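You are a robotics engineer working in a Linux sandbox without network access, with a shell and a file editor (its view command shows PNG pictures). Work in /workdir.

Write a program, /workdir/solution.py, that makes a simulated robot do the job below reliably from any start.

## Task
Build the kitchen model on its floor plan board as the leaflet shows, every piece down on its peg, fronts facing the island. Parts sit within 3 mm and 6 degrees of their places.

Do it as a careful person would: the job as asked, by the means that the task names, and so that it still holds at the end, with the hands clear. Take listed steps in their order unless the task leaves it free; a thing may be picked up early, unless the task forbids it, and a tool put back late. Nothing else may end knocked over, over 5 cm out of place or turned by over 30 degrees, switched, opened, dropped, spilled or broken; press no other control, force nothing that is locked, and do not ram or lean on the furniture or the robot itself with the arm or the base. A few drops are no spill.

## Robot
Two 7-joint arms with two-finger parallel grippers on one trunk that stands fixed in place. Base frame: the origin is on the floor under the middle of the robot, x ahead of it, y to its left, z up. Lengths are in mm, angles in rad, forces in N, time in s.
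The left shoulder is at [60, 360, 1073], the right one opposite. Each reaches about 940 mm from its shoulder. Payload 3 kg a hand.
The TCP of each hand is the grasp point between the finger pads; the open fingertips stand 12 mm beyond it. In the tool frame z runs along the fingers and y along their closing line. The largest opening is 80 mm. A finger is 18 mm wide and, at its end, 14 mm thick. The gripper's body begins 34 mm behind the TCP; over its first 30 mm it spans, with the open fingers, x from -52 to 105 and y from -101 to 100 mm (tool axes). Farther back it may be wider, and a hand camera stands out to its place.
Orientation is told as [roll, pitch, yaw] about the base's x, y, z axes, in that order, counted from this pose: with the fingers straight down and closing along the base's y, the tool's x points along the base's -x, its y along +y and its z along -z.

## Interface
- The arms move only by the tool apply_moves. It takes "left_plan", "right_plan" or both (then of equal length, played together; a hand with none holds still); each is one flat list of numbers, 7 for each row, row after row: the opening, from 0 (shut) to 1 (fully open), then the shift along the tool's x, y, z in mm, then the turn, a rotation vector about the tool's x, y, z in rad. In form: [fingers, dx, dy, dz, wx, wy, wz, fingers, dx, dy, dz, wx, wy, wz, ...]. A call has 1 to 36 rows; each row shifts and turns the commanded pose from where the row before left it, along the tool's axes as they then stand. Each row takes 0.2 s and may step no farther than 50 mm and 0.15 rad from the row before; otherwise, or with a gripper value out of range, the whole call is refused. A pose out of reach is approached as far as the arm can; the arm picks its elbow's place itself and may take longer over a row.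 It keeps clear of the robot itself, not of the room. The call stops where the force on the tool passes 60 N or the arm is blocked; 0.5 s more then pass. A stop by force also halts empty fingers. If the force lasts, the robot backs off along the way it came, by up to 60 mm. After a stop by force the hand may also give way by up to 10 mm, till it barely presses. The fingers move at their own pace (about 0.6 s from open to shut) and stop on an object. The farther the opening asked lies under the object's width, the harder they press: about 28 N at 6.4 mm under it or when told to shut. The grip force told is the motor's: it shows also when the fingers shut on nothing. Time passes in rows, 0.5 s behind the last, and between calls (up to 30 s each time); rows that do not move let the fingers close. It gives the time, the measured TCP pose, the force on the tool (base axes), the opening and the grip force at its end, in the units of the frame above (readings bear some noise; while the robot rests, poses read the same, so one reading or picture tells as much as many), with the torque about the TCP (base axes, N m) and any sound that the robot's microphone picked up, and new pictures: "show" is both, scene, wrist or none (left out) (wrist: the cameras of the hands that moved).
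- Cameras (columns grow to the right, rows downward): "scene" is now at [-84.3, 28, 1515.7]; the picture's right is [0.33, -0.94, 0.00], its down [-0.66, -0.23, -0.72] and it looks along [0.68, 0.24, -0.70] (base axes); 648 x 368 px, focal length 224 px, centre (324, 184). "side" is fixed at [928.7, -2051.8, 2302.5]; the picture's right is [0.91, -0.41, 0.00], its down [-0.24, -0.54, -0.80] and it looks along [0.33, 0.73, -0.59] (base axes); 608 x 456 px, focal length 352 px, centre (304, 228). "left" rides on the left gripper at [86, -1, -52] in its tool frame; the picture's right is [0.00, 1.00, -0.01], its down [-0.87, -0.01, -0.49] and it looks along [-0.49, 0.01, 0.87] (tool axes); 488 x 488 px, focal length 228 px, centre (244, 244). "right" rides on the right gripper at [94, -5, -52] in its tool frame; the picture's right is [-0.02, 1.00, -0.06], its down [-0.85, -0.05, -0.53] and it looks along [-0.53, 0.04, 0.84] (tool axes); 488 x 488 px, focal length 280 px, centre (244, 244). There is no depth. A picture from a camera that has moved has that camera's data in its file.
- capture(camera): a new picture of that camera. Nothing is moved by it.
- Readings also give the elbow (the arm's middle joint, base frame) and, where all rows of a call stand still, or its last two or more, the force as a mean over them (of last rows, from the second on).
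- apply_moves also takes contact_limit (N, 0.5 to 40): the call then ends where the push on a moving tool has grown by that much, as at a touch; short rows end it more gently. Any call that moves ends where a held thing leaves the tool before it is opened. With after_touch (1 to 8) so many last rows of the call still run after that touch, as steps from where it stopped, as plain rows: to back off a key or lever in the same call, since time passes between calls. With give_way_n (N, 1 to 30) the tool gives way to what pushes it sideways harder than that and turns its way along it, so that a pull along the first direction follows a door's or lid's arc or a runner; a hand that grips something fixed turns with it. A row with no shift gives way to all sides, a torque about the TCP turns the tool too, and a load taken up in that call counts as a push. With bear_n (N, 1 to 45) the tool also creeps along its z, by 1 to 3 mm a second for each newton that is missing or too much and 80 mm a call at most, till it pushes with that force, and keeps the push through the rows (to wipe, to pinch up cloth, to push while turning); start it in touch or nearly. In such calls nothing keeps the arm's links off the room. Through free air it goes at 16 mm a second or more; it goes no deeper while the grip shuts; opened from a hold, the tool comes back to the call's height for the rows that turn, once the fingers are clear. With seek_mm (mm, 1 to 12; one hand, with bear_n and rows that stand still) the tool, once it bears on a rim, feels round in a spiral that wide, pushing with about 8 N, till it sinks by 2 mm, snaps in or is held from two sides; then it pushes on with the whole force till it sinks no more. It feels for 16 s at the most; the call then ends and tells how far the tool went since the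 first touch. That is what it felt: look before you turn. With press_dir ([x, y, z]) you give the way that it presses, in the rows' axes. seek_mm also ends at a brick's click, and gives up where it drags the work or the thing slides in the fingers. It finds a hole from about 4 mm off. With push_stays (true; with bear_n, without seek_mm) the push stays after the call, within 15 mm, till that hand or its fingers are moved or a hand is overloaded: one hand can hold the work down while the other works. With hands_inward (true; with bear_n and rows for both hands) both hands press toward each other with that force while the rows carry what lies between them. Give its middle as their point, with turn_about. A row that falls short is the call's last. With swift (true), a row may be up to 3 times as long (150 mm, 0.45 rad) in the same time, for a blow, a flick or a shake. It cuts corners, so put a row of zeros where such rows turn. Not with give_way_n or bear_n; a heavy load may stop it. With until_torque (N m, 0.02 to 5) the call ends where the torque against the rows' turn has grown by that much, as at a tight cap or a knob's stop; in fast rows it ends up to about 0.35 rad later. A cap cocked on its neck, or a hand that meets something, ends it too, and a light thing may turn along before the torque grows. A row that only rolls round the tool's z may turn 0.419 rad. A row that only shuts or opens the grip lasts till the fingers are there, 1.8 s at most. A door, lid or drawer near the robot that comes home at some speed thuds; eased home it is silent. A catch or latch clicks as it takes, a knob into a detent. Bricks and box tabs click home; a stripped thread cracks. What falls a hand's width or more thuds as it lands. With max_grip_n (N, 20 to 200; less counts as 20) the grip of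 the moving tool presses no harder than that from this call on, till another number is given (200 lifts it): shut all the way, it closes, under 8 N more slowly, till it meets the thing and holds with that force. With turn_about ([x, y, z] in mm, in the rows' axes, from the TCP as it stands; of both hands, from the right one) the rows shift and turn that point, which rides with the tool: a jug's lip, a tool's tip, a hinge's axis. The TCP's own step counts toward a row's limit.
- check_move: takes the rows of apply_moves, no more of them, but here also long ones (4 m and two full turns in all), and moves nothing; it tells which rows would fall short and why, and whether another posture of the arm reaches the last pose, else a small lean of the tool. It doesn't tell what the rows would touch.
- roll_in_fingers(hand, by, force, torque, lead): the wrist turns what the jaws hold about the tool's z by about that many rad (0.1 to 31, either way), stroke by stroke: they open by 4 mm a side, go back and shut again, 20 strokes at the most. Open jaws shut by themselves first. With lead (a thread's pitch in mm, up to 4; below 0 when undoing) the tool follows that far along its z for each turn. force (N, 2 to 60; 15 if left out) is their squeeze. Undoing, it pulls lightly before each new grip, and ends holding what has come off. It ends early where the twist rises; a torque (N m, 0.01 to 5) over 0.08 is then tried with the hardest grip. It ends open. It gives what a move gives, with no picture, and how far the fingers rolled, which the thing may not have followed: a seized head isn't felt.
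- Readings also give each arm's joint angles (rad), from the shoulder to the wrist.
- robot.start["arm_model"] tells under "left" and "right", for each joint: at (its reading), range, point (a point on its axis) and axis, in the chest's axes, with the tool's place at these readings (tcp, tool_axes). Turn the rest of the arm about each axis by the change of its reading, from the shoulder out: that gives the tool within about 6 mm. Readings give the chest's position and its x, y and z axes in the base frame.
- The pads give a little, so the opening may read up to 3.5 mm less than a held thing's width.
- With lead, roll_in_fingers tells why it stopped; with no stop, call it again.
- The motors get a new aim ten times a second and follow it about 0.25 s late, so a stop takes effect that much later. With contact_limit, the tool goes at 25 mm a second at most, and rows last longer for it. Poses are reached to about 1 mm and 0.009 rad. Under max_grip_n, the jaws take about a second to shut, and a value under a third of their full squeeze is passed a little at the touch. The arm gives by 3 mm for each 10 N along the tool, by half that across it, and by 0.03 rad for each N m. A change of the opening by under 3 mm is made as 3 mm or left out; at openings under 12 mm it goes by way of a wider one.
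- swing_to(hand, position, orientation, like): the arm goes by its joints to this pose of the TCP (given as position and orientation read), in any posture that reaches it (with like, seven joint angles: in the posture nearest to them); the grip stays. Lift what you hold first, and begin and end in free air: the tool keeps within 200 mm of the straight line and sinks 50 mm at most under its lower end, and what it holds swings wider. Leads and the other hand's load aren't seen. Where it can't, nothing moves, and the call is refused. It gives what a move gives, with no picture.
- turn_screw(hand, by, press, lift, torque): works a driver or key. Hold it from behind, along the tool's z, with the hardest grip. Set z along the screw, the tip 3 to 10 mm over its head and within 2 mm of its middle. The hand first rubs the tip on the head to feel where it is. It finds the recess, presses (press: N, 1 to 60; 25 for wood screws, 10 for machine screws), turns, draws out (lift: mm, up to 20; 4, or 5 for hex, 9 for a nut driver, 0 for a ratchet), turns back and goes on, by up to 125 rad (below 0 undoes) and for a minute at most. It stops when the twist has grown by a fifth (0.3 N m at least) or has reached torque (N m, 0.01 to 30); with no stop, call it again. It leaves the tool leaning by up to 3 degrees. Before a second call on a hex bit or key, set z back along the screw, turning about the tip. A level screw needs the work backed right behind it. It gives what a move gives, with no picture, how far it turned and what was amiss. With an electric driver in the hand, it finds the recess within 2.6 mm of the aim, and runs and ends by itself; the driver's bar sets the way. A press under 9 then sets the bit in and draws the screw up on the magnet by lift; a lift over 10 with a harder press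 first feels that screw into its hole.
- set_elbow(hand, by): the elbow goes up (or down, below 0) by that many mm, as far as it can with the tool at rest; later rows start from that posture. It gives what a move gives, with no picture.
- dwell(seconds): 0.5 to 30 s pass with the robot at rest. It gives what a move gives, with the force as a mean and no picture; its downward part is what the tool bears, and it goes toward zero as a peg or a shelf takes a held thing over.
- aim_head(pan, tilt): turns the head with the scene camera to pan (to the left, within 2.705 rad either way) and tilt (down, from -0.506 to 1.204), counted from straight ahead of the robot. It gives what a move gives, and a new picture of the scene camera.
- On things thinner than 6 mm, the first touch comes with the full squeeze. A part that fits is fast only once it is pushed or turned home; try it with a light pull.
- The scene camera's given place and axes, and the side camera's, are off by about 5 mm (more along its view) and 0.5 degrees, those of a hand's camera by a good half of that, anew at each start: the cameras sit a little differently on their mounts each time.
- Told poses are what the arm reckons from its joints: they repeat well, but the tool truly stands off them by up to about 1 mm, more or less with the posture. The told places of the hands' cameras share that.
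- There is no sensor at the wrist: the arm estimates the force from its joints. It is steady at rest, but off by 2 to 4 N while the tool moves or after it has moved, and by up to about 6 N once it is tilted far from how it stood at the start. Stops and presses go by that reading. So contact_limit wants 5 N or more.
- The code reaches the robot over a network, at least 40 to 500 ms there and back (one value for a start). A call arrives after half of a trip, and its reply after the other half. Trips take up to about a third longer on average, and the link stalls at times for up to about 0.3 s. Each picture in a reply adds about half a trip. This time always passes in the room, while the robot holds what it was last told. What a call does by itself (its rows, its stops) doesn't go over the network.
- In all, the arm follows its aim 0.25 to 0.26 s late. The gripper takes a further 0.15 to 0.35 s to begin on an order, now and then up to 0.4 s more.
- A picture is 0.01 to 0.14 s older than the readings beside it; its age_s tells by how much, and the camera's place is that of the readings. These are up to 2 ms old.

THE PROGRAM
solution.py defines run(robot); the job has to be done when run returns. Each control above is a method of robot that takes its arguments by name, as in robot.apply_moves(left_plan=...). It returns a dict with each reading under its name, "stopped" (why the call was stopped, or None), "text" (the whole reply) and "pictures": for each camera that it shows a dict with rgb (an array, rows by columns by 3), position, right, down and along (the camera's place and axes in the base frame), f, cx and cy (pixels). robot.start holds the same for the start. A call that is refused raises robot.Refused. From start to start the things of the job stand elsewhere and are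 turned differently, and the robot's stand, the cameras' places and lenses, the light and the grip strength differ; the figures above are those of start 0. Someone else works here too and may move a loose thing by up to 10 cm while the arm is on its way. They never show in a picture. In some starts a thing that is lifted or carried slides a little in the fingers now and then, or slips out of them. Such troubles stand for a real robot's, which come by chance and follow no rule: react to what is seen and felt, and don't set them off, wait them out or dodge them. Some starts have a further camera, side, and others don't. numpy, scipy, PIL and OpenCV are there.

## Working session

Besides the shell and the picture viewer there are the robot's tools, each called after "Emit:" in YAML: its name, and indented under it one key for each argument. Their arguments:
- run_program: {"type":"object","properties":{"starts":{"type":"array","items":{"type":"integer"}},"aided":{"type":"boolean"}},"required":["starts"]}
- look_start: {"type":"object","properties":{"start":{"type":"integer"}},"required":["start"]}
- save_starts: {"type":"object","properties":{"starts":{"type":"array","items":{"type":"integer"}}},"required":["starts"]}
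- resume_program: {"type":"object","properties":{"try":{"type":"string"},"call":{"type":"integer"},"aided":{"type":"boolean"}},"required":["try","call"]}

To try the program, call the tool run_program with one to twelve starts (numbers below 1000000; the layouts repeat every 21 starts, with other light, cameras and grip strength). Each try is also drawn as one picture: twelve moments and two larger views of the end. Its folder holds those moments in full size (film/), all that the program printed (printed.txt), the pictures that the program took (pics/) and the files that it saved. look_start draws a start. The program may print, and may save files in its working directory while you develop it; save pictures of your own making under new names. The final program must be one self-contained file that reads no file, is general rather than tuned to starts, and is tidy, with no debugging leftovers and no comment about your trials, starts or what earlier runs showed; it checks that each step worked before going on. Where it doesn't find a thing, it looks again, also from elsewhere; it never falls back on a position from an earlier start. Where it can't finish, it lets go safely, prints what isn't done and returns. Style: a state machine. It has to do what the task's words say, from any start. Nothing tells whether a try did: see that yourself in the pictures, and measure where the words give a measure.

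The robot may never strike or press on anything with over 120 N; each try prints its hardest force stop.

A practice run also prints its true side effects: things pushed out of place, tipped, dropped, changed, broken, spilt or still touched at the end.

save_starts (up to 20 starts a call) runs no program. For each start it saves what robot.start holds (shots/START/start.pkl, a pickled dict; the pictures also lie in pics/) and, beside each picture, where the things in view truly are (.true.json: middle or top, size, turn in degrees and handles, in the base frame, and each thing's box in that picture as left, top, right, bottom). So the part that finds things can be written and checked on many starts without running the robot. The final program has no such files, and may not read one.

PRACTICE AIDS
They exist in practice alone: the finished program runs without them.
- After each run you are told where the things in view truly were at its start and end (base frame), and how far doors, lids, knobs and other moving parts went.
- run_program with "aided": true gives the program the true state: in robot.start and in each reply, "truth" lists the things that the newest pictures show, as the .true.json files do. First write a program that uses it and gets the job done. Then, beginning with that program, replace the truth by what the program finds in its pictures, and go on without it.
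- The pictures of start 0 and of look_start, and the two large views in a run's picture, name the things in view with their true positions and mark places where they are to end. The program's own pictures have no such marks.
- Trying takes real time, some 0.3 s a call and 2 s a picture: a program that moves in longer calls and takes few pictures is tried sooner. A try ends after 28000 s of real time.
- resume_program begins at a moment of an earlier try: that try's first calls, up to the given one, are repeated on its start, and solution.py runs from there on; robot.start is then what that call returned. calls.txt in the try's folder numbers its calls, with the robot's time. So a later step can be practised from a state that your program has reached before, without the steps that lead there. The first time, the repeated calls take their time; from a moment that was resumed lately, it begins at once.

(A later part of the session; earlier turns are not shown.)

```bash
cd /workdir/dev; cat src/70_job.py
```

```text
# ---------------------------------------------------------------- the job

OVERVIEWS = (   # rounds of places to look for the board from, for each arm: x, y, heading and lean
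    (((380, 330, 0, 0.15), (520, 330, -0.7, 0)), ((380, -100, 0, 0.15), (560, -120, 0.7, 0))),
    (((600, 250, 0, -0.3), (420, 300, -1.4, 0)), ((600, -100, 0, -0.3), (420, -150, 1.4, 0))))
OVERVIEW_HEIGHT = 1140.0
CALIBRATION_REACHES = (7, 6, 5, 5, 5, 4, 4, 3, 3, 2, 1.5, 1.5)
MOST_TROUBLES, MOST_MOVES, MOST_PRESSES, MOST_INSPECTIONS = 10, 80, 9, 3


class State(enum.Enum):
    OVERVIEW = enum.auto()      # find the table and the board
    CALIBRATE = enum.auto()     # measure the board and the hands' cameras
    SEARCH = enum.auto()        # look for what is missing or in doubt
    CHOOSE = enum.auto()        # plan the next move
    REACH = enum.auto()         # go above the piece and see that all is in place
    SLIDE = enum.auto()         # draw a wall that lies on its face to where it can be taken
    SCOOP = enum.auto()         # take that wall up by one side
    GRASP = enum.auto()         # take the piece and lift it
    CARRY = enum.auto()         # bring it above its seat or a free place
    SEAT = enum.auto()          # lower it on its peg
    SET_DOWN = enum.auto()      # lower it on a free place
    RELEASE = enum.auto()       # let go and see how it stands
    RECOVER = enum.auto()       # free the hand after a trouble
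    INSPECT = enum.auto()       # look the whole model over
    FINISH = enum.auto()        # take the hands away and report


class Job:
    """The state machine. Each state is the method of its name, which gives the next state."""

    def __init__(self, robot):
        self.robot = robot
        self.arms = [Arm(robot, hand) for hand in HANDS]
        self.scene = self.lookout = self.planner = None
        self.move = None
        self.held = None        # the pose of the held piece in the tool frame
        self.leads = []         # places near which something has to be looked for
        self.unproven = set()   # pieces whose fronts haven't been seen
        self.shifted = set()    # pieces that have been set down elsewhere, so that they can be seen anew
        self.troubles = collections.Counter()
        self.moves = self.second_looks = self.inspections = 0
        self.approved = False

    def run(self):
        state = State.OVERVIEW
        while state:
            log(f"== {state.name} t={max(a.reply['t'] for a in self.arms)}")  #DEV
            if max(a.reply['t'] for a in self.arms) > CAP: state = State.FINISH  #DEV
            try:
                state = getattr(self, state.name.lower())()
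            except (Trouble, self.robot.Refused) as trouble:
                state = self.after(trouble, state)

    def after(self, trouble, state):
        """The state to go on with after a trouble."""
        print(f"{state.name.lower()}: {trouble}")
        log("TROUBLE", state.name, trouble)  #DEV
        step = self.scene and self.scene.next_piece()
        self.troubles[step] += 1
        if state is State.FINISH:
            return None
        return State.RECOVER if self.planner and self.troubles[step] < MOST_TROUBLES else State.FINISH

    def overview(self):
        shots = []
        for arm in self.arms:
            raised = shifted(arm.aim, (OVERVIEW_HEIGHT - arm.aim[2, 3]) * UP)
            arm.move([raised, pose((380, arm.side * 330, OVERVIEW_HEIGHT), FINGERS_DOWN)], opening=FULL_GAP)
        for places in OVERVIEWS:
            for arm, views in zip(self.arms, places):
                for x, y, heading, lean in views:
                    view = pose((x, y, OVERVIEW_HEIGHT), rot_z(heading) @ rot([0, lean, 0]) @ FINGERS_DOWN)
                    arm.follow(arm.sweep(arm.aim, view, 45))
                    shots.append(arm.shoot())
                    record(None, shots[-1])  #DEV
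            merit, board, scale = find_board(shots)
            log("overview", merit, six(board), scale)  #DEV
            if merit > 0.3:
                self.scene = Scene(find_table(shots, board), board, scale)
                self.lookout = Lookout(self.scene, self.arms)
                return State.CALIBRATE
        raise Trouble("the floor plan board isn't to be seen")

    def calibrate(self):
        scene, shots = self.scene, []
        for _ in range(2):
            shots += [shot for arm in self.arms[::-1] for shot in self.lookout.look_at_board(arm)]
            board, scale = fit_board(shots, scene.board, scene.scale, (8, 6, 4))
            if agreement(shots, BOARD.scaled(scale), board, slack=3)[0] < 0.4:
                _, board, scale = find_board(shots)
            board, scale = fit_board(shots, board, scale, CALIBRATION_REACHES, [arm.mount for arm in self.arms])
            log("calibrated", agreement(shots, BOARD.scaled(scale), board), six(board), scale, [a.mount for a in self.arms])  #DEV
            if agreement(shots, BOARD.scaled(scale), board, slack=2)[0] > 0.55:
                scene.measure(board, scale)
                self.planner = Planner(scene, self.arms)
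                return State.SEARCH
        raise Trouble("the close pictures don't show the board")

    def search(self):
        scene, lookout = self.scene, self.lookout
        places = self.leads + [scene.middle(name) for name in lookout.doubts if name in scene.poses]
        shots = lookout.look_over(places or None)
        if not places:
            scene.leaflet = find_leaflet(shots, scene.table)
        lookout.review(places, shots)
        self.leads, lookout.doubts, fallen = [], set(), bool(places)
        for rounds_left in (3, 2, 1, 0):
            found = lookout.find(shots, fallen)
            unsure = [name for name in found if name in ORDER and not lookout.certain(name, shots)]
            missing = [name for name in ORDER if name not in scene.poses]
            log("found", found, "unsure", unsure, "missing", missing)  #DEV
            if not (rounds_left and unsure + missing):
                break
            shots += lookout.look_around(unsure, 2 + len(unsure)) if unsure else []
            shots += lookout.look_over() if missing else []
            fallen |= bool(missing) and rounds_left < 3
            for family in FAMILIES:
                for name in set(family) & set(found) if set(family) & set(unsure + missing) else ():
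                    scene.forget(name)
        self.unproven -= set(found)
        self.unproven |= {name for name in found if name in unsure or not upright(scene.poses[name])}
        compare(scene, found)  #DEV
        return State.CHOOSE

    def choose(self):
        name = self.scene.next_piece()
        if self.lookout.doubts or self.leads:
            return State.SEARCH
        if name is None:
            return State.INSPECT
        if self.moves >= MOST_MOVES:
            return State.FINISH
        self.move = None
        if name not in self.scene.poses:
            raise Trouble(f"the {name} isn't to be seen")
        self.move = self.planner.next_move(name in self.unproven and name not in self.shifted)
        if not self.move:
            self.leads.append(self.scene.middle(name))
            raise Trouble(f"no hand can get the {name} to its peg")
        self.moves += 1
        return State.REACH

    def reach(self):
        arm = self.move.arm
        self.lookout.make_way_for(arm)
        arm.opening = self.move.opening
        arm.travel(self.planner.way_in(self.move))
        self.sight()
        if self.lookout.doubts:
            return State.SEARCH
        return State.SLIDE if self.move.grip is None else State.SCOOP if self.move.turn is None else State.GRASP

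    def sight(self):
        """Looks at the piece to be taken, and corrects the move by what is seen."""
        scene, move, name = self.scene, self.move, self.move.name
        shot, before = self.lookout.shoot(move.arm), scene.poses[name]
        spread = [2, 2, 0, 0, 0, 0.05 * (turns_alike(name) < 3 or not upright(before))]
        scene.poses[name] = fit_pose([shot], scene.kit[name], before, scene.screens(name), spread, (8, 5, 3, 1.5))
        change = scene.poses[name] @ inv(before)
        move.stroke = [(change @ tool, gap) for tool, gap in move.stroke]
        self.lookout.check(shot)
        log("sight", name, six(inv(before) @ scene.poses[name]), "tool", six(inv(move.entry) @ move.arm.tool)); compare(scene, [name])  #DEV

    def go_down(self, height):
        """Brings the hand to that height above the move's entry, and sees that the piece is still there."""
        scene, move, arm, name = self.scene, self.move, self.move.arm, self.move.name
        body = arm.body(move.opening)
        depth = scene.boxes(name).top() - body.at(move.entry).bottom()
        close = arm.within_reach(shifted(move.entry, (depth + 10) * UP))
        arm.travel(Journey(close, body, scene.things() + scene.top(), move.tools), 30)
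        arm.move([shifted(move.entry, height * UP)], 5, contact_limit=8)
        self.sight()
        if name in self.lookout.doubts:
            raise Trouble(f"the {name} isn't at the fingers")
        arm.home_in(shifted(move.entry, height * UP), np.zeros(3), 1.0)

    def touch_down(self, height):
        """Lowers the fingers from that height till they bear."""
        move, arm = self.move, self.move.arm
        self.go_down(height)
        arm.follow([shifted(arm.aim, (move.entry[2, 3] - arm.tool[2, 3] - 5) * UP)], 2, rest=0, contact_limit=5)
        log("stroke touch", bool(arm.stopped), (arm.tool - move.entry)[:3, 3], arm.force); self.lookout.shoot(arm)  #DEV

    def slide(self):
        move, arm = self.move, self.move.arm
        self.touch_down(self.scene.boxes("wall").top() + 4 - arm.body(move.opening).at(move.entry).bottom())
        self.planner.setbacks.append((arm.hand, move.tool, 1.5))
        arm.wipe(shifted(arm.aim, -1.5 * UP) @ inv(move.entry) @ move.tools, 7)
        log("stroke wiped", six(inv(move.tool) @ arm.tool), arm.force, "want", apply(move.way[-1], self.scene.kit["wall"].middle), np.degrees(yaw_of(move.way[-1]))); self.lookout.shoot(arm)  #DEV
        arm.move([shifted(arm.aim, 12 * UP)], 3)
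        self.withdraw(arm)
        self.leads.append(move.tool[:3, 3])
        self.lose("wall")
        return State.SEARCH

    def scoop(self):
        move, arm = self.move, self.move.arm
        self.touch_down(4)
        way = (move.tools[1] - move.entry)[:3, 3]
        start = shifted(arm.aim, 0.4 * UP)
        arm.follow([start, shifted(start, way + 7 * unit(way))], 3, rest=0, contact_limit=7)
        log("stroke push", bool(arm.stopped), (arm.tool - move.tools[1])[:3, 3], arm.force); self.lookout.shoot(arm)  #DEV
        move.stroke = [(arm.tool @ inv(move.tools[1]) @ tool, gap) for tool, gap in move.stroke[1:]]
        self.take()
        move.target = self.planner.refuge(move, self.held)
        return State.CARRY

    def grasp(self):
        self.go_down(0)
        self.take()
        return State.CARRY

    def take(self):
        """Runs the move's stroke, shuts the fingers and lifts the piece."""
        move, arm, name = self.move, self.move.arm, self.move.name
        offset = arm.aim @ inv(move.entry)
        for gap, part in itertools.groupby(move.stroke[1:], key=lambda step: step[1]):
            arm.move([offset @ tool for tool, _ in part], 4, turn=0.05, opening=gap)
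            log("stroke", gap, True, arm.gap, arm.force); self.lookout.shoot(arm)  #DEV
        arm.move([], opening=0, rest=5)
        log("closed", arm.gap, move.width, arm.force)  #DEV
        if not -4 < arm.gap - move.width < 2:
            raise Trouble(f"the fingers haven't got the {name} squarely")
        self.held = pinched(inv(arm.tool) @ move.tool) @ inv(move.grip)
        self.second_looks = 0
        arm.move([self.planner.lift(move, self.held, arm.aim)], 8)

    def holding(self):
        return self.held is not None and self.move.arm.gap > 2.5

    def check_hold(self):
        if self.move.arm.gap < self.move.width - 6:
            self.move.width = self.move.arm.gap
            self.unproven.add(self.move.name)
            raise Trouble(f"the {self.move.name} has slipped " + ("in" if self.holding() else "out of") + " the fingers")

    def goal(self):
        return self.planner.goal(self.move, self.held)

    def carry(self):
        move = self.move
        move.arm.travel(self.planner.way_over(move, self.held, True), 30)
        self.take_aim(True)
        if move.target is not None:
            return State.SET_DOWN
        move.arm.travel(self.planner.way_over(move, self.held, False), 10, contact_limit=9)
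        return State.SEAT if self.take_aim() else State.CARRY

    def take_aim(self, high=False):
        """Looks at the held piece and at its target. Tells whether to go on: a slide is measured from higher up."""
        scene, move, arm, name = self.scene, self.move, self.move.arm, self.move.name
        self.check_hold()
        scene.poses[name] = arm.tool @ self.held
        shot = self.lookout.shoot(arm)
        slid = fit_slide(shot, scene.kit[name], self.held, scene.screens(name))
        if slid is not None: log("slid", "HL"[not high], six(slid @ inv(self.held))[[0, 2, 4]].round(1))  #DEV
        if slid is not None and high:
            self.held = slid
            scene.poses[name] = arm.tool @ slid
        elif slid is not None and self.second_looks < 2:
            self.second_looks += 1
            return False
        if move.target is None:
            self.lookout.fit_base(name, shot)
        self.lookout.check(shot, name)
        compare(scene, [name, CARRIERS.get(name, "board")])  #DEV
        if self.lookout.doubts & {"board", CARRIERS.get(name)} and move.target is None:
            raise Trouble(f"the peg of the {name} isn't where it was")
        if move.target is None and not self.planner.has_room(move, self.goal()):
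            raise Trouble(f"the {name} has slid too far in the fingers")
        return True

    def press(self, goal, limit):
        """Lowers the held piece till it bears; gives its height above the goal."""
        arm = self.move.arm
        arm.follow([shifted(arm.aim, (goal[2, 3] - arm.tool[2, 3] - 3 - limit / 3) * UP)], 2, rest=0, contact_limit=limit)
        log("press", six(inv(goal) @ arm.tool), arm.force, arm.stopped)  #DEV
        self.check_hold()
        return arm.tool[2, 3] - goal[2, 3]

    def seat(self):
        arm, name, misses = self.move.arm, self.move.name, []
        peg = peg_height(name) * self.scene.scale
        for _ in range(MOST_PRESSES):
            goal, foot = self.goal(), self.held[:3, 3]
            hover = shifted(goal, next_offset(goal[:3, 1], misses) + (peg + 3) * UP)
            arm.move([arm.correction(hover)], 4, rest=0, contact_limit=9)
            arm.home_in(hover, foot, 0.6)
            tried = apply(arm.tool, foot) - apply(goal, foot)
            height = self.press(goal, 6)
            if 1.2 < height < peg + 1.5:
                height = self.press(goal, 16)
            log("tried", name, goal[:3, :3].T @ (tried * [1, 1, 0]), height)  #DEV
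            if height < 2.8:
                return State.RELEASE
            misses.append((tried, height < peg - 1))
            arm.move([shifted(arm.aim, max(peg + 4 - height, 3) * UP)], 4)
            if height > peg + 2.5 and len(misses) > 1:
                break
            if not self.take_aim():
                return State.CARRY
        raise Trouble(f"the {name} doesn't go down on its peg")

    def set_down(self):
        move, goal = self.move, self.goal()
        move.arm.follow([shifted(goal, (move.arm.aim - goal)[2, 3] * UP), shifted(goal, 6 * UP)], 6, rest=0, contact_limit=8)
        if self.press(goal, 6) > 3 and self.press(goal, 9) > self.planner.sag(move, self.held, goal) + 3:
            self.leads.append(move.target[:3, 3])
            raise Trouble(f"something is under the {move.name}")
        return State.RELEASE

    def release(self):
        scene, move, arm, name = self.scene, self.move, self.move.arm, self.move.name
        goal = self.goal() @ self.held
        scene.poses[name] = shifted(goal, ((arm.tool @ self.held)[:3, 3] - goal[:3, 3]) * [1, 1, 0])
        self.let_go(self.planner.opening(name, arm, arm.tool, move.width))
        shot = self.lookout.shoot(arm)
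        spread = [1, 1, 0, 0, 0, 0.03 * (turns_alike(name) < 3)]
        scene.poses[name] = fit_pose([shot], scene.kit[name], scene.poses[name], scene.screens(name), spread)
        self.lookout.confirmed.pop(name, None)
        self.lookout.check(shot)
        log("released", name, six(inv(goal) @ scene.poses[name])); compare(scene, [name])  #DEV
        if move.target is None:
            scene.poses[name] = scene.poses[name] @ inv(move.turn)
            scene.seated.append(name)
            if not scene.sits(name, scene.poses[name], 2.8):
                self.lookout.doubts.add(name)
        elif name in self.unproven:
            self.shifted.add(name)
            self.lose(name)
        self.withdraw(arm)
        return State.CHOOSE

    def let_go(self, opening):
        """Opens the fingers and lifts them off the piece."""
        arm, self.held = self.move.arm, None
        arm.follow([], opening=opening)
        top = self.scene.boxes(self.move.name).top()
        arm.move([shifted(arm.aim, max(10, top + 20 - arm.body(opening).at(arm.tool).bottom()) * UP)], 10)

    def withdraw(self, arm):
        """Lifts the hand above all that stands on the table."""
        rise = self.scene.rise_to_clear(arm.body(arm.opening).at(arm.tool))
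        if rise > 0:
            arm.move([arm.within_reach(shifted(arm.aim, rise * UP))], 30, rest=0)

    def lose(self, name):
        """Forgets a piece, so that it is looked for where it was last."""
        self.leads.append(self.scene.middle(name))
        self.scene.forget(name)

    def recover(self):
        move, scene = self.move, self.scene
        if move and self.held is not None:
            scene.poses[move.name] = move.arm.tool @ self.held
            if self.holding():
                self.planner.setbacks.append((move.arm.hand, self.goal(), 5.0))
                move.arm.follow([shifted(move.arm.aim, 15 * UP)], 8)
                move.target = self.planner.refuge(move, self.held)
                return State.CARRY
            self.held = None
            self.lose(move.name)
        elif move and move.name in scene.poses:
            self.planner.setbacks.append((move.arm.hand, move.tool, 5.0))
            self.lose(move.name)
            move.arm.follow([], opening=max(move.opening, move.arm.opening))
        self.move = None
        for arm in self.arms:
            self.withdraw(arm)
        return State.SEARCH

    def inspect(self):
        scene = self.scene
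        self.inspections += 1
        shots = self.lookout.look_around(ORDER, 7)
        self.lookout.review([scene.middle(name) for name in ORDER], shots)
        self.approved = scene.next_piece() is None
        compare(scene, ORDER)  #DEV
        if self.approved or self.inspections >= MOST_INSPECTIONS:
            return State.FINISH
        self.leads += [scene.seat(name)[:3, 3] for name in ORDER if name not in scene.poses]
        return State.CHOOSE

    def finish(self):
        undone = [name for name in ORDER if not self.scene or name not in self.scene.seated]
        print("Not on their pegs: " + ", ".join(undone) if undone else
              "The model is built." if self.approved else "The model is built, but not looked over.")
        if self.holding():
            arm = self.move.arm
            drop = self.planner.load(self.move, self.held).at(arm.tool).bottom() - self.scene.floor + 3
            arm.follow([shifted(arm.aim, -drop * UP)], 3, contact_limit=6)
            self.scene.poses[self.move.name] = arm.tool @ self.held
            self.let_go(self.move.width + FINGER_PLAY)
        for arm in self.arms if self.lookout else ():
            self.withdraw(arm)
            self.lookout.park(arm)


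def pinched(offset):
    """What is left of a piece's offset in the tool frame once the pads have squared it."""
    return pose(offset[:3, 3] * [1, 0, 1], rot(rotvec(offset[:3, :3]) * [0, 1, 0]))


def next_offset(closing, misses):
    """The level offset at which the peg most likely is; it is surest along the closing line.

    Each miss is an offset, and whether the piece sank as far as the peg's chamfer there.
    """
    grid = level_grid((-5, -5), (5.1, 5.1), 0.25, 0)
    along = grid @ unit(closing * [1, 1, 0])
    odds = np.exp(-0.5 * (np.sum(grid ** 2, 2) / 2.0 ** 2 + along ** 2 / 1.8 ** 2))
    for miss, chamfer in misses:
        distance = np.linalg.norm(grid[..., :2] - miss[:2], axis=2)
        odds *= ramp(distance, 0.8, 1.9) * (1 - 0.8 * ramp(distance, 2.4, 3.2) * chamfer)
    return grid.reshape(-1, 3)[ndimage.gaussian_filter(odds, 2.5).argmax()]


def run(robot):
    robot = spy(robot)  #DEV
    Job(robot).run()
    report()  #DEV
```

```bash
cd /workdir/dev; cat src/65_plan.py
```

```text
# ---------------------------------------------------------------- planning

STOP_COST, BLOCKER_COST = 4.0, 6.0      # of setting a piece down on the way, and of moving another one aside


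@dataclasses.dataclass
class Move:
    """One pick and place or, without a grip, a push."""

    name: str
    arm: Arm
    stroke: list                # tool poses and openings, from where the fingers go down to where they shut
    width: float = 0.0
    grip: np.ndarray = None     # the tool pose in the piece's frame
    target: np.ndarray = None   # where the piece is set down, if not on its seat
    turn: np.ndarray = None     # how it is turned on its seat, if it fits in several ways

    entry = property(lambda self: self.stroke[0][0])
    opening = property(lambda self: self.stroke[0][1])
    tools = property(lambda self: [tool for tool, _ in self.stroke])
    tool = property(lambda self: self.stroke[-1][0])


class Planner:
    """Finds the next move for a piece. Its lists of grips hold the left arm's, then the right arm's."""

    def __init__(self, scene, arms):
        self.scene, self.arms = scene, arms
        self.grips = {name: Grips(name, scene.kit[name], scene.scale) for name in ORDER}
        self.setbacks = []      # hands and tool poses that didn't work out, each with a cost

    def rate(self, name, places, obstacles, among=True):
        among = np.split(np.broadcast_to(among, 2 * len(self.grips[name].poses)), 2)
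        rated = [self.grips[name].rate(arm, places, obstacles, self.scene.floor, pick)
                 for arm, pick in zip(self.arms, among)]
        return (np.hstack([costs + self.reluctance(arm, tools) for arm, (costs, tools) in zip(self.arms, rated)]),
                np.hstack([tools for _, tools in rated]))

    def reluctance(self, arm, tools):
        """What earlier setbacks add to the cost of the tool poses; too many rule them out."""
        total = sum((cost * ramp(np.linalg.norm((tools - tool) * [90, 90, 90, 1], axis=(-2, -1)), 40, 10)
                     for hand, tool, cost in self.setbacks if hand == arm.hand), np.zeros(tools.shape[:-2]))
        return np.where(total > 16, np.inf, total)

    def fixtures(self, name):
        """What will be in the way for certain when it is the piece's turn."""
        scene = self.scene
        return scene.things(name, *scene.loose()) + Boxes.union(
            scene.boxes(other, scene.seat(other)) for other in ORDER[:ORDER.index(name)] if other not in scene.seated)

    def picks(self, name, obstacles, tilting):
        """The cost of each grip where the piece is now, its tool pose and, if tilted, the fingers' share of the tilt."""
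        T, grips = self.scene.poses[name], self.grips[name]
        costs, tools = (rows[0] for rows in self.rate(name, [T], obstacles))
        shares = np.zeros(len(costs))
        for tilt in (-0.2, 0.2, -0.35, 0.35, -0.52, 0.52) if tilting else ():
            rated = [grips.rate_tilted(arm, T, tilt, obstacles, self.scene.floor) for arm in self.arms]
            tilted, ends, firsts = map(np.concatenate, zip(*rated))
            tilted += np.concatenate([self.reluctance(arm, part[1]) for arm, part in zip(self.arms, rated)])
            better = tilted < costs
            costs[better], tools[better], shares[better] = tilted[better], ends[better], firsts[better]
        return costs, tools, shares

    def hindrance(self, name, points):
        """How much the piece, left at each point, would be in the way of those that come before it."""
        scene, total = self.scene, np.zeros(len(points))
        for other in ORDER[:ORDER.index(name)]:
            if other in scene.loose():
                for T in (scene.poses[other], scene.seat(other)):
                    higher = scene.floor + scene.kit[name].size[2] > scene.boxes(other, T).top() + 20
                    total += ramp(np.linalg.norm(points[:, :2] - T[:2, 3], axis=1), 165 if higher else 80, 60)
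        return 2 * total

    def spots(self, name, count, staying):
        """Free points of the table or the board to set a piece down on, and a cost for each."""
        scene, shape = self.scene, self.scene.kit[name]
        radius = np.linalg.norm(shape.size[:2]) / 2
        half = np.array(TABLE_SIZE) / 2 - radius - 20
        points = apply(scene.table, level_grid(-half, half, 15, 0)).reshape(-1, 3)
        points[:, 2] = scene.floor_at(points)
        rim = np.abs((np.abs(apply(inv(scene.board), points)[:, :2]) - scene.kit["board"].size[:2] / 2).max(1))
        things = scene.screens(name) + scene.boxes("board")[1:] + ROOM.at(scene.table)
        room = np.minimum(things.distances(points + 4 * UP), rim + 4) - radius
        heads = things.distances(points + (shape.size[2] + 36) * UP)
        tools = np.array([pose(point + shape.size[2] * UP, FINGERS_DOWN) for point in points])
        reach = sum(ramp(arm.span(tools), SPAN[1] + 60, SPAN[1] - 10) for arm in self.arms)
        detour = sum(np.linalg.norm(points - T[:3, 3], axis=1) for T in (scene.poses[name], scene.seat(name)))
        edge = ramp((np.abs(apply(inv(scene.table), points)[:, :2]) - half).max(1), -60, 0)
        costs = ramp(room, 35, 8) + edge + detour / 500 + staying * self.hindrance(name, points)
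        order = np.where((room > 8) & (reach > 0), costs + 2 * ramp(heads, 120, 40) - reach, np.inf)
        for _ in range(count):
            i = order.argmin()
            if np.isfinite(order[i]):
                yield points[i], costs[i]
            order[np.linalg.norm(points - points[i], axis=1) < 65] = np.inf

    def places(self, name, turns, count, avoid=None):
        """For each free point and each way to rest there: the piece's poses, turned all round, and their cost."""
        scene, shape = self.scene, self.scene.kit[name]
        others = scene.screens(name) + scene.boxes("board")[1:] + (avoid or Boxes()).grown(8)
        for (point, cost), R in itertools.product(self.spots(name, count, avoid is not None), turns):
            alike = turns_alike(name) if abs(R[2, 2]) > 0.99 else 1
            turned = [shape.resting(rot_z(yaw) @ R, point) for yaw in np.arange(0, 6.2 / alike, np.pi / 6)]
            nearby = others + scene.boxes("board")[:int(point[2] < scene.floor + 1)]
            turned = [T for T in turned if shape.boxes.at(T).gap(nearby, 10) > 8]
            if turned:
                yield turned, cost + STOP_COST

    def stops(self, name, turns, count, among, avoid):
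        """Places to set a piece down at, the cost of each, and the cost of each grip there."""
        places, costs, rows = [], [], [np.zeros((0, 2 * len(self.grips[name].poses)))]
        for turned, cost in self.places(name, turns, count, avoid):
            places, costs = places + turned, costs + [cost] * len(turned)
            rows.append(self.rate(name, turned, self.scene.things(name), among)[0])
        return places, np.array(costs), np.concatenate(rows)

    def route(self, name, picks, seats, avoid):
        """The first move of the cheapest way to the seat or, with boxes to avoid, to a place clear of them."""
        costs, tools, shares = picks
        to_go, targets = np.where(avoid is None, seats, np.inf), [None] * len(seats)
        handy = cheapest(costs) | cheapest(seats)
        for turns, count, among in (([np.eye(3)], 14, handy), (standing_turns(name), 5, True)):
            if (costs + to_go).min() < (7 if among is handy else np.inf):
                break
            places, extras, table = self.stops(name, turns, count, among, avoid)
            if not places:
                continue
            later = np.minimum((table + seats).min(1), table.min(1) + 2 * STOP_COST + 2)
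            values = extras + np.where([avoid is not None and upright(T) for T in places], later, np.inf)
            for _ in range(3):
                values = np.minimum(values, (table + to_go).min(1) + extras)
                options = table + values[:, None]
                for i in np.flatnonzero(options.min(0) < to_go):
                    to_go[i], targets[i] = options[:, i].min(), places[options[:, i].argmin()]
        i = (costs + to_go).argmin()
        log("route", name, costs[i], to_go[i])  #DEV
        return self.move(name, i, tools[i], shares[i], targets[i]) if np.isfinite(costs[i] + to_go[i]) else None

    def move(self, name, i, tool, share, target):
        """The move with the grip of that number."""
        scene, grips = self.scene, self.grips[name]
        side, number = divmod(i, len(grips.poses))
        arm, width = self.arms[side], grips.widths[number]
        grip = min(grips.alike @ grips.poses[number], key=lambda grip: apart(scene.poses[name] @ grip, tool)[1])
        place = scene.seat(name) if target is None else target
        end = self.rate(name, [place], scene.things(name), np.arange(2 * len(grips.poses)) == i)[1][0, i] @ inv(grip)
        tilt = apart(scene.poses[name] @ grip, tool)[1]
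        stroke = (grips.tilting(scene.poses[name], grip, tool, width, share) if tilt > 0.1
                  else [(tool, self.opening(name, arm, tool, width))])
        log("move", name, arm.hand, "tool", tool[:3, 3], tool[:3, 2], width, stroke[0][1], "grip", grip[:3, 3], "to", end[:3, 3], target is None, tilt)  #DEV
        return Move(name, arm, stroke, width, grip, None if target is None else end, inv(place) @ end)

    def opening(self, name, arm, tool, width):
        """How far the fingers have room to open round a piece."""
        room = arm.body(width + FINGER_PLAY)[:4].at(tool).gap(self.scene.screens(name) + ROOM.at(self.scene.table))
        return min(FULL_GAP, width + FINGER_PLAY + np.clip(room - 3, 0, 10))

    def has_room(self, move, tool):
        hand = move.arm.body(move.width + FINGER_PLAY - 2).at(tool) + move.arm.wrist_boxes(tool[None])
        return hand.gap(self.scene.things(move.name)) > -0.5 and move.arm.reaches(tool, -3)

    def approach(self, name, T, load):
        """The level shift that keeps a load best off its neighbours at a place, and the rise that takes it above them."""
        others = self.scene.screens(name)
        shifts = [np.zeros(3), *lifted(circle(6, sides=8), 0) @ self.scene.board[:3, :3].T]
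        aside = max(shifts, key=lambda shift: load.at(pose(shift + 14 * UP)).gap(others, 7))
        near = self.scene.boxes(name, T).gaps(others, 25).min(0) < 22
        return aside, others[near].top() + 12 - self.scene.boxes(name, T).bottom() if near.any() else 0

    def way_in(self, move):
        """The journey of the empty hand to above the piece."""
        body = move.arm.body(move.opening)
        above = move.arm.within_reach(shifted(move.entry, max(self.scene.rise_to_clear(body.at(move.entry)), 40) * UP))
        return Journey(above, body, self.scene.things() + self.scene.top(), (*move.arm.sweep(above, move.entry), *move.tools),
                       self.scene.headroom())

    def goal(self, move, held):
        """The tool pose that has the held piece at its target."""
        return (self.scene.seat(move.name) @ move.turn if move.target is None else move.target) @ inv(held)

    def load(self, move, held):
        """The hand with the held piece, in the tool frame."""
        return move.arm.body(move.width) + self.scene.boxes(move.name, held)

    def sag(self, move, held, tool):
        """How far the held piece could slide down in the fingers at that tool pose."""
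        return sag_of(self.scene.kit[move.name], held, -tool[2, :3])

    def lift(self, move, held, tool):
        return move.arm.within_reach(shifted(tool, (self.sag(move, held, tool) + 14) * UP))

    def way_over(self, move, held, high):
        """The journey of the held piece to just above its peg, or so high that it clears all even if it slides."""
        scene, goal, load = self.scene, self.goal(move, held), self.load(move, held)
        aside, rise = self.approach(move.name, goal @ held, load.at(goal))
        height = peg_height(move.name) * scene.scale + 6
        if high:
            sag = self.sag(move, held, goal)
            height = max(rise, height) + max(sag, 12)
            load += scene.boxes(move.name, shifted(held, -sag * goal[2, :3])).grown(-3)
        hover = move.arm.within_reach(shifted(goal, aside + height * UP))
        return Journey(hover, load, scene.things(move.name) + scene.top(), (goal,))

    def feasible(self, move):
        """Rehearses a move; what the arm can't do is noted as a setback."""
        arm, joints = move.arm, move.arm.joints
        journeys = [(arm.aim, self.way_in(move))]
        if move.turn is not None:
            held = inv(move.grip)
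            journeys.append((self.lift(move, held, move.tool), self.way_over(move, held, True)))
        for start, journey in journeys:
            joints = arm.rehearse(joints, start, journey)
            if joints is None:
                log("infeasible", six(journey.beyond[-1]))  #DEV
                self.setbacks.append((arm.hand, journey.beyond[-1], 30.0))
                return False
        return True

    def refuge(self, move, held):
        """A place close by to set the held piece down at."""
        scene, name, options = self.scene, move.name, []
        now = move.arm.tool @ held
        for T, cost in self.places(name, standing_turns(name), 6):
            tools = (np.array(T)[:, None] @ self.grips[name].alike @ inv(held)).reshape(-1, 4, 4)
            for rise in (0, 5):
                costs = hand_costs(move.arm, shifted(tools, rise * UP), move.width + FINGER_PLAY, scene.things(name), scene.floor)
                costs += cost + rise + 3 * (not upright(T[0])) + self.reluctance(move.arm, tools)
                options.append((costs.min(), tools[costs.argmin()] @ held))
        cost, place = min(options, key=lambda option: option[0], default=(np.inf, now))
        if not np.isfinite(cost):
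            raise Trouble(f"there is no place to set the {name} down")
        return place

    def hand_room(self, arm, stroke):
        return Boxes.union(arm.body(gap).at(tool) + arm.wrist_boxes(tool[None]) for tool, gap in stroke)

    def scoops(self, T, obstacles):
        """The moves that scoop the wall up from that pose, each with its cost and the room that it needs."""
        scene, shape, arm, options = self.scene, self.scene.kit["wall"], self.arms[0], []
        square = T[:3, 0] @ scene.table[:3, 1]
        way, distance = np.sign(square) * unit(T[:3, 0] * [1, 1, 0]), max(scene.to_backstop(shape.boxes.at(T)), 0)
        for finger in (-1, 1) if abs(square) > np.cos(0.16) and distance < 100 else ():
            stroke, poses = scooping(shifted(T, distance * way), scene.scale, scene.floor, -np.sign(square), finger)
            run_up = [(shifted(stroke[0][0], -back * way), FULL_GAP) for back in np.linspace(distance + 10, 0, 4)[:-1]]
            cost = max(hand_costs(arm, tool[None], gap, obstacles, scene.floor - 3)[0] for tool, gap in run_up + stroke)
            room = shape.boxes.at_each(np.array([T, *poses]))
            move = Move("wall", arm, run_up[:1] + stroke, 16 * scene.scale, inv(poses[-1]) @ stroke[-1][0])
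            move.note = "scoop", finger, round(distance), round(arm.span(move.tool))  #DEV
            if room.gap(scene.pieces(*scene.loose()) + scene.boxes("board")) > 1:
                options.append((cost + distance / 60 + self.reluctance(arm, move.tool), move,
                                room + self.hand_room(arm, run_up + stroke)))
        return [option for option in options if np.isfinite(option[0])]

    def berths(self, obstacles):
        """Level poses of the wall from which it can be scooped up, with the cost and the room of that."""
        scene, shape = self.scene, self.scene.kit["wall"]
        for x, distance, head in itertools.product(range(-210, 241, 30), (20, 50, 80), (-1, 1)):
            point = apply(scene.table, (x, BACKSTOP - distance - shape.size[0] / 2, 0))
            level, resting = (shape.resting(lying(point, head * scene.table[:3, 0], slope)[:3, :3], point) for slope in (0, 0.2))
            for cost, _, room in sorted(self.scoops(resting, obstacles), key=lambda option: option[0])[:1]:
                yield level, cost, room

    def slide_ways(self, start, goal):
        """The best ways for the wall from start to goal, which get off its rest soon, and the cost of each."""
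        scene, shape = self.scene, self.scene.kit["wall"]
        ways, middle = [], pose(shape.middle)
        for aside in lifted(np.vstack([(0, 0), circle(50, sides=12), circle(100, sides=12)]), 0):
            corners = np.array([start, shifted(start, aside), goal]) @ middle
            ways.append([between(a, b, share) for a, b, count in zip(corners, corners[1:], (4, 9))
                         for share in np.linspace(0, 1, count)])
        steps = np.linalg.norm(np.gradient(np.array(ways)[..., :3, 3], axis=1), axis=2)
        ways = np.array(ways) @ inv(middle)
        swept = shape.boxes.at_each(ways.reshape(-1, 4, 4))
        rest, others = (swept.gaps(boxes, 8).min(1, initial=8).reshape(*steps.shape, -1) for boxes in (
            scene.pieces(*ORDER), scene.things("rest", *scene.loose())))
        costs = np.sum(steps * (1 + np.sum(8 - rest, 2) / 2), 1) / 200
        costs[others.min((1, 2)) < min(others[0, 0].min() - 1, 4)] = np.inf
        return [(ways[i], costs[i]) for i in np.argsort(costs)[:3] if np.isfinite(costs[i])]

    def slides(self, T, obstacles):
        """The moves that slide the wall to where it can be scooped up, each with its cost and the room that it needs."""
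        scene, shape, arm, options = self.scene, self.scene.kit["wall"], self.arms[0], []
        under = scene.middle("wall") * [1, 1, 0] + scene.floor * UP
        start = shape.resting(lying(under, T[:3, 2])[:3, :3], under)
        holds = np.array(list(sliding_holds(scene.scale)))
        holds = holds[np.argsort(hand_costs(arm, start @ holds, SLIDE_GAP, obstacles, scene.floor))[:36]]
        tips = np.array([apply(start @ hold, [(0, y, 12) for y in (-38, 38)]) for hold in holds])
        on_rest = ramp(scene.pieces(*ORDER).distances(tips.reshape(-1, 3)), 60, 15).reshape(-1, 2).max(1)
        for goal, later, room in self.berths(obstacles):
            for way, cost in self.slide_ways(start, goal):
                tools = way @ holds[:, None]
                usable = arm.reaches(tools).all(1) & (np.abs(np.diff(arm.lean_and_heading(tools)[1])).max(1) < 1)
                if usable.any():
                    tools = tools[usable]
                    costs = hand_costs(arm, tools.reshape(-1, 4, 4), SLIDE_GAP, obstacles, scene.floor).reshape(len(tools), -1)
                    costs = costs.max(1) + 3 * on_rest[usable] + self.reluctance(arm, tools[:, -1])
                    move = Move("wall", arm, [(tool, SLIDE_GAP) for tool in tools[costs.argmin()]])
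                    move.note = "slide", round(later, 1), round(cost, 1), costs.min().round(1); move.way = way  #DEV
                    options.append((later + cost + costs.min(), move,
                                    room + shape.boxes.at_each(way) + self.hand_room(arm, move.stroke)))
        return [option for option in options if np.isfinite(option[0])]

    def raise_wall(self, waiting):
        """The next move towards getting the wall off its face."""
        T, fixed = self.scene.poses["wall"], self.scene.things(*self.scene.loose())
        options = [(cost, move, self.touching(room, "wall"), room)
                   for cost, move, room in self.scoops(T, fixed) or self.slides(T, fixed)]
        for _, move, names, room in sorted(options, key=lambda option: option[0] + len(option[2]))[:6]:
            log("tipping", _, move.note, names)  #DEV
            move = self.clearing([(names, room)], waiting) if names else move
            if move:
                return move
        return None

    def blockers(self, name, costs, tools):
        """For the grips that the fewest loose pieces stand in the way of: those pieces and the room the hand needs."""
        scene, grips, options = self.scene, self.grips[name], {}
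        for i in np.argsort(costs)[:min(150, np.isfinite(costs).sum())]:
            side, grip = divmod(i, len(grips.poses))
            arm = self.arms[side]
            hand = arm.body(grips.widths[grip] + FINGER_PLAY).at(tools[i]) + arm.wrist_boxes(tools[i:i + 1])
            names = self.touching(hand, name)
            options.setdefault(names, (costs[i] + BLOCKER_COST * (len(names) + ("wall" in names)), names, hand))
        return [option[1:] for option in sorted(options.values(), key=lambda option: option[0])[:4]]

    def touching(self, boxes, name):
        return tuple(other for other in self.scene.loose() if other != name and self.scene.boxes(other).gap(boxes, 6) < 4)

    def clearing(self, options, waiting):
        """A move that takes a piece out of the room that a hand needs."""
        for names, room in options if len(waiting) < 4 else ():
            for name in names if not set(names) & set(waiting) else ():
                move = self.plan(name, room, waiting)
                if move:
                    return move
        return None

    def plan(self, name, avoid=None, waiting=()):
        """The next move towards seating a piece or, with boxes to avoid, towards leaving it clear of them."""
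        scene, waiting = self.scene, (*waiting, name)
        things, fixed = scene.things(name), scene.things(name, *scene.loose())
        seats = self.rate(name, [scene.seat(name)], things if avoid is None else self.fixtures(name))[0][0]
        if avoid is None:
            room = scene.boxes(name, scene.seat(name))
            if self.touching(room, name):
                return self.clearing([(self.touching(room, name), room)], waiting)
            if not np.isfinite(seats).any():
                costs, tools = self.rate(name, [scene.seat(name)], fixed)
                return self.clearing(self.blockers(name, costs[0], tools[0]), waiting)
        if name == "wall" and face_down(scene.poses[name]):
            return self.raise_wall(waiting)
        for tilting in (False, True):
            picks = self.picks(name, things, tilting)
            move = np.isfinite(picks[0]).any() and self.route(name, picks, seats, avoid)
            move = move or self.clearing(self.blockers(name, *self.picks(name, fixed, tilting)[:2]), waiting)
            if move:
                return move
        return None

    def proposal(self, via_table):
        """Frees what the next piece would shut in, then goes on with that piece, if wanted by way of a free place."""
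        scene, name = self.scene, self.scene.next_piece()
        fixed = scene.things(*scene.loose())
        built = fixed + scene.boxes(name, scene.seat(name))
        for other in scene.loose():
            if other != name and np.linalg.norm(scene.middle(other) - scene.seat(name)[:3, 3]) < 350:
                before, after = (self.picks(other, things, False)[0].min() for things in (fixed, built))
                move = after > max(before + 1, 5) and self.plan(other, scene.boxes(other).grown(30))
                if move:
                    return move
        via_table &= upright(scene.poses[name])
        return via_table and self.plan(name, scene.boxes(name).grown(30)) or self.plan(name)

    def next_move(self, via_table=False):
        for _ in range(10):
            move = self.proposal(via_table)
            if not move or self.feasible(move):
                return move
        return None


def cheapest(costs, count=16):
    """Marks each arm's cheapest grips."""
    return np.concatenate([part <= np.sort(part)[count] for part in np.split(costs, 2)]) & np.isfinite(costs)
```

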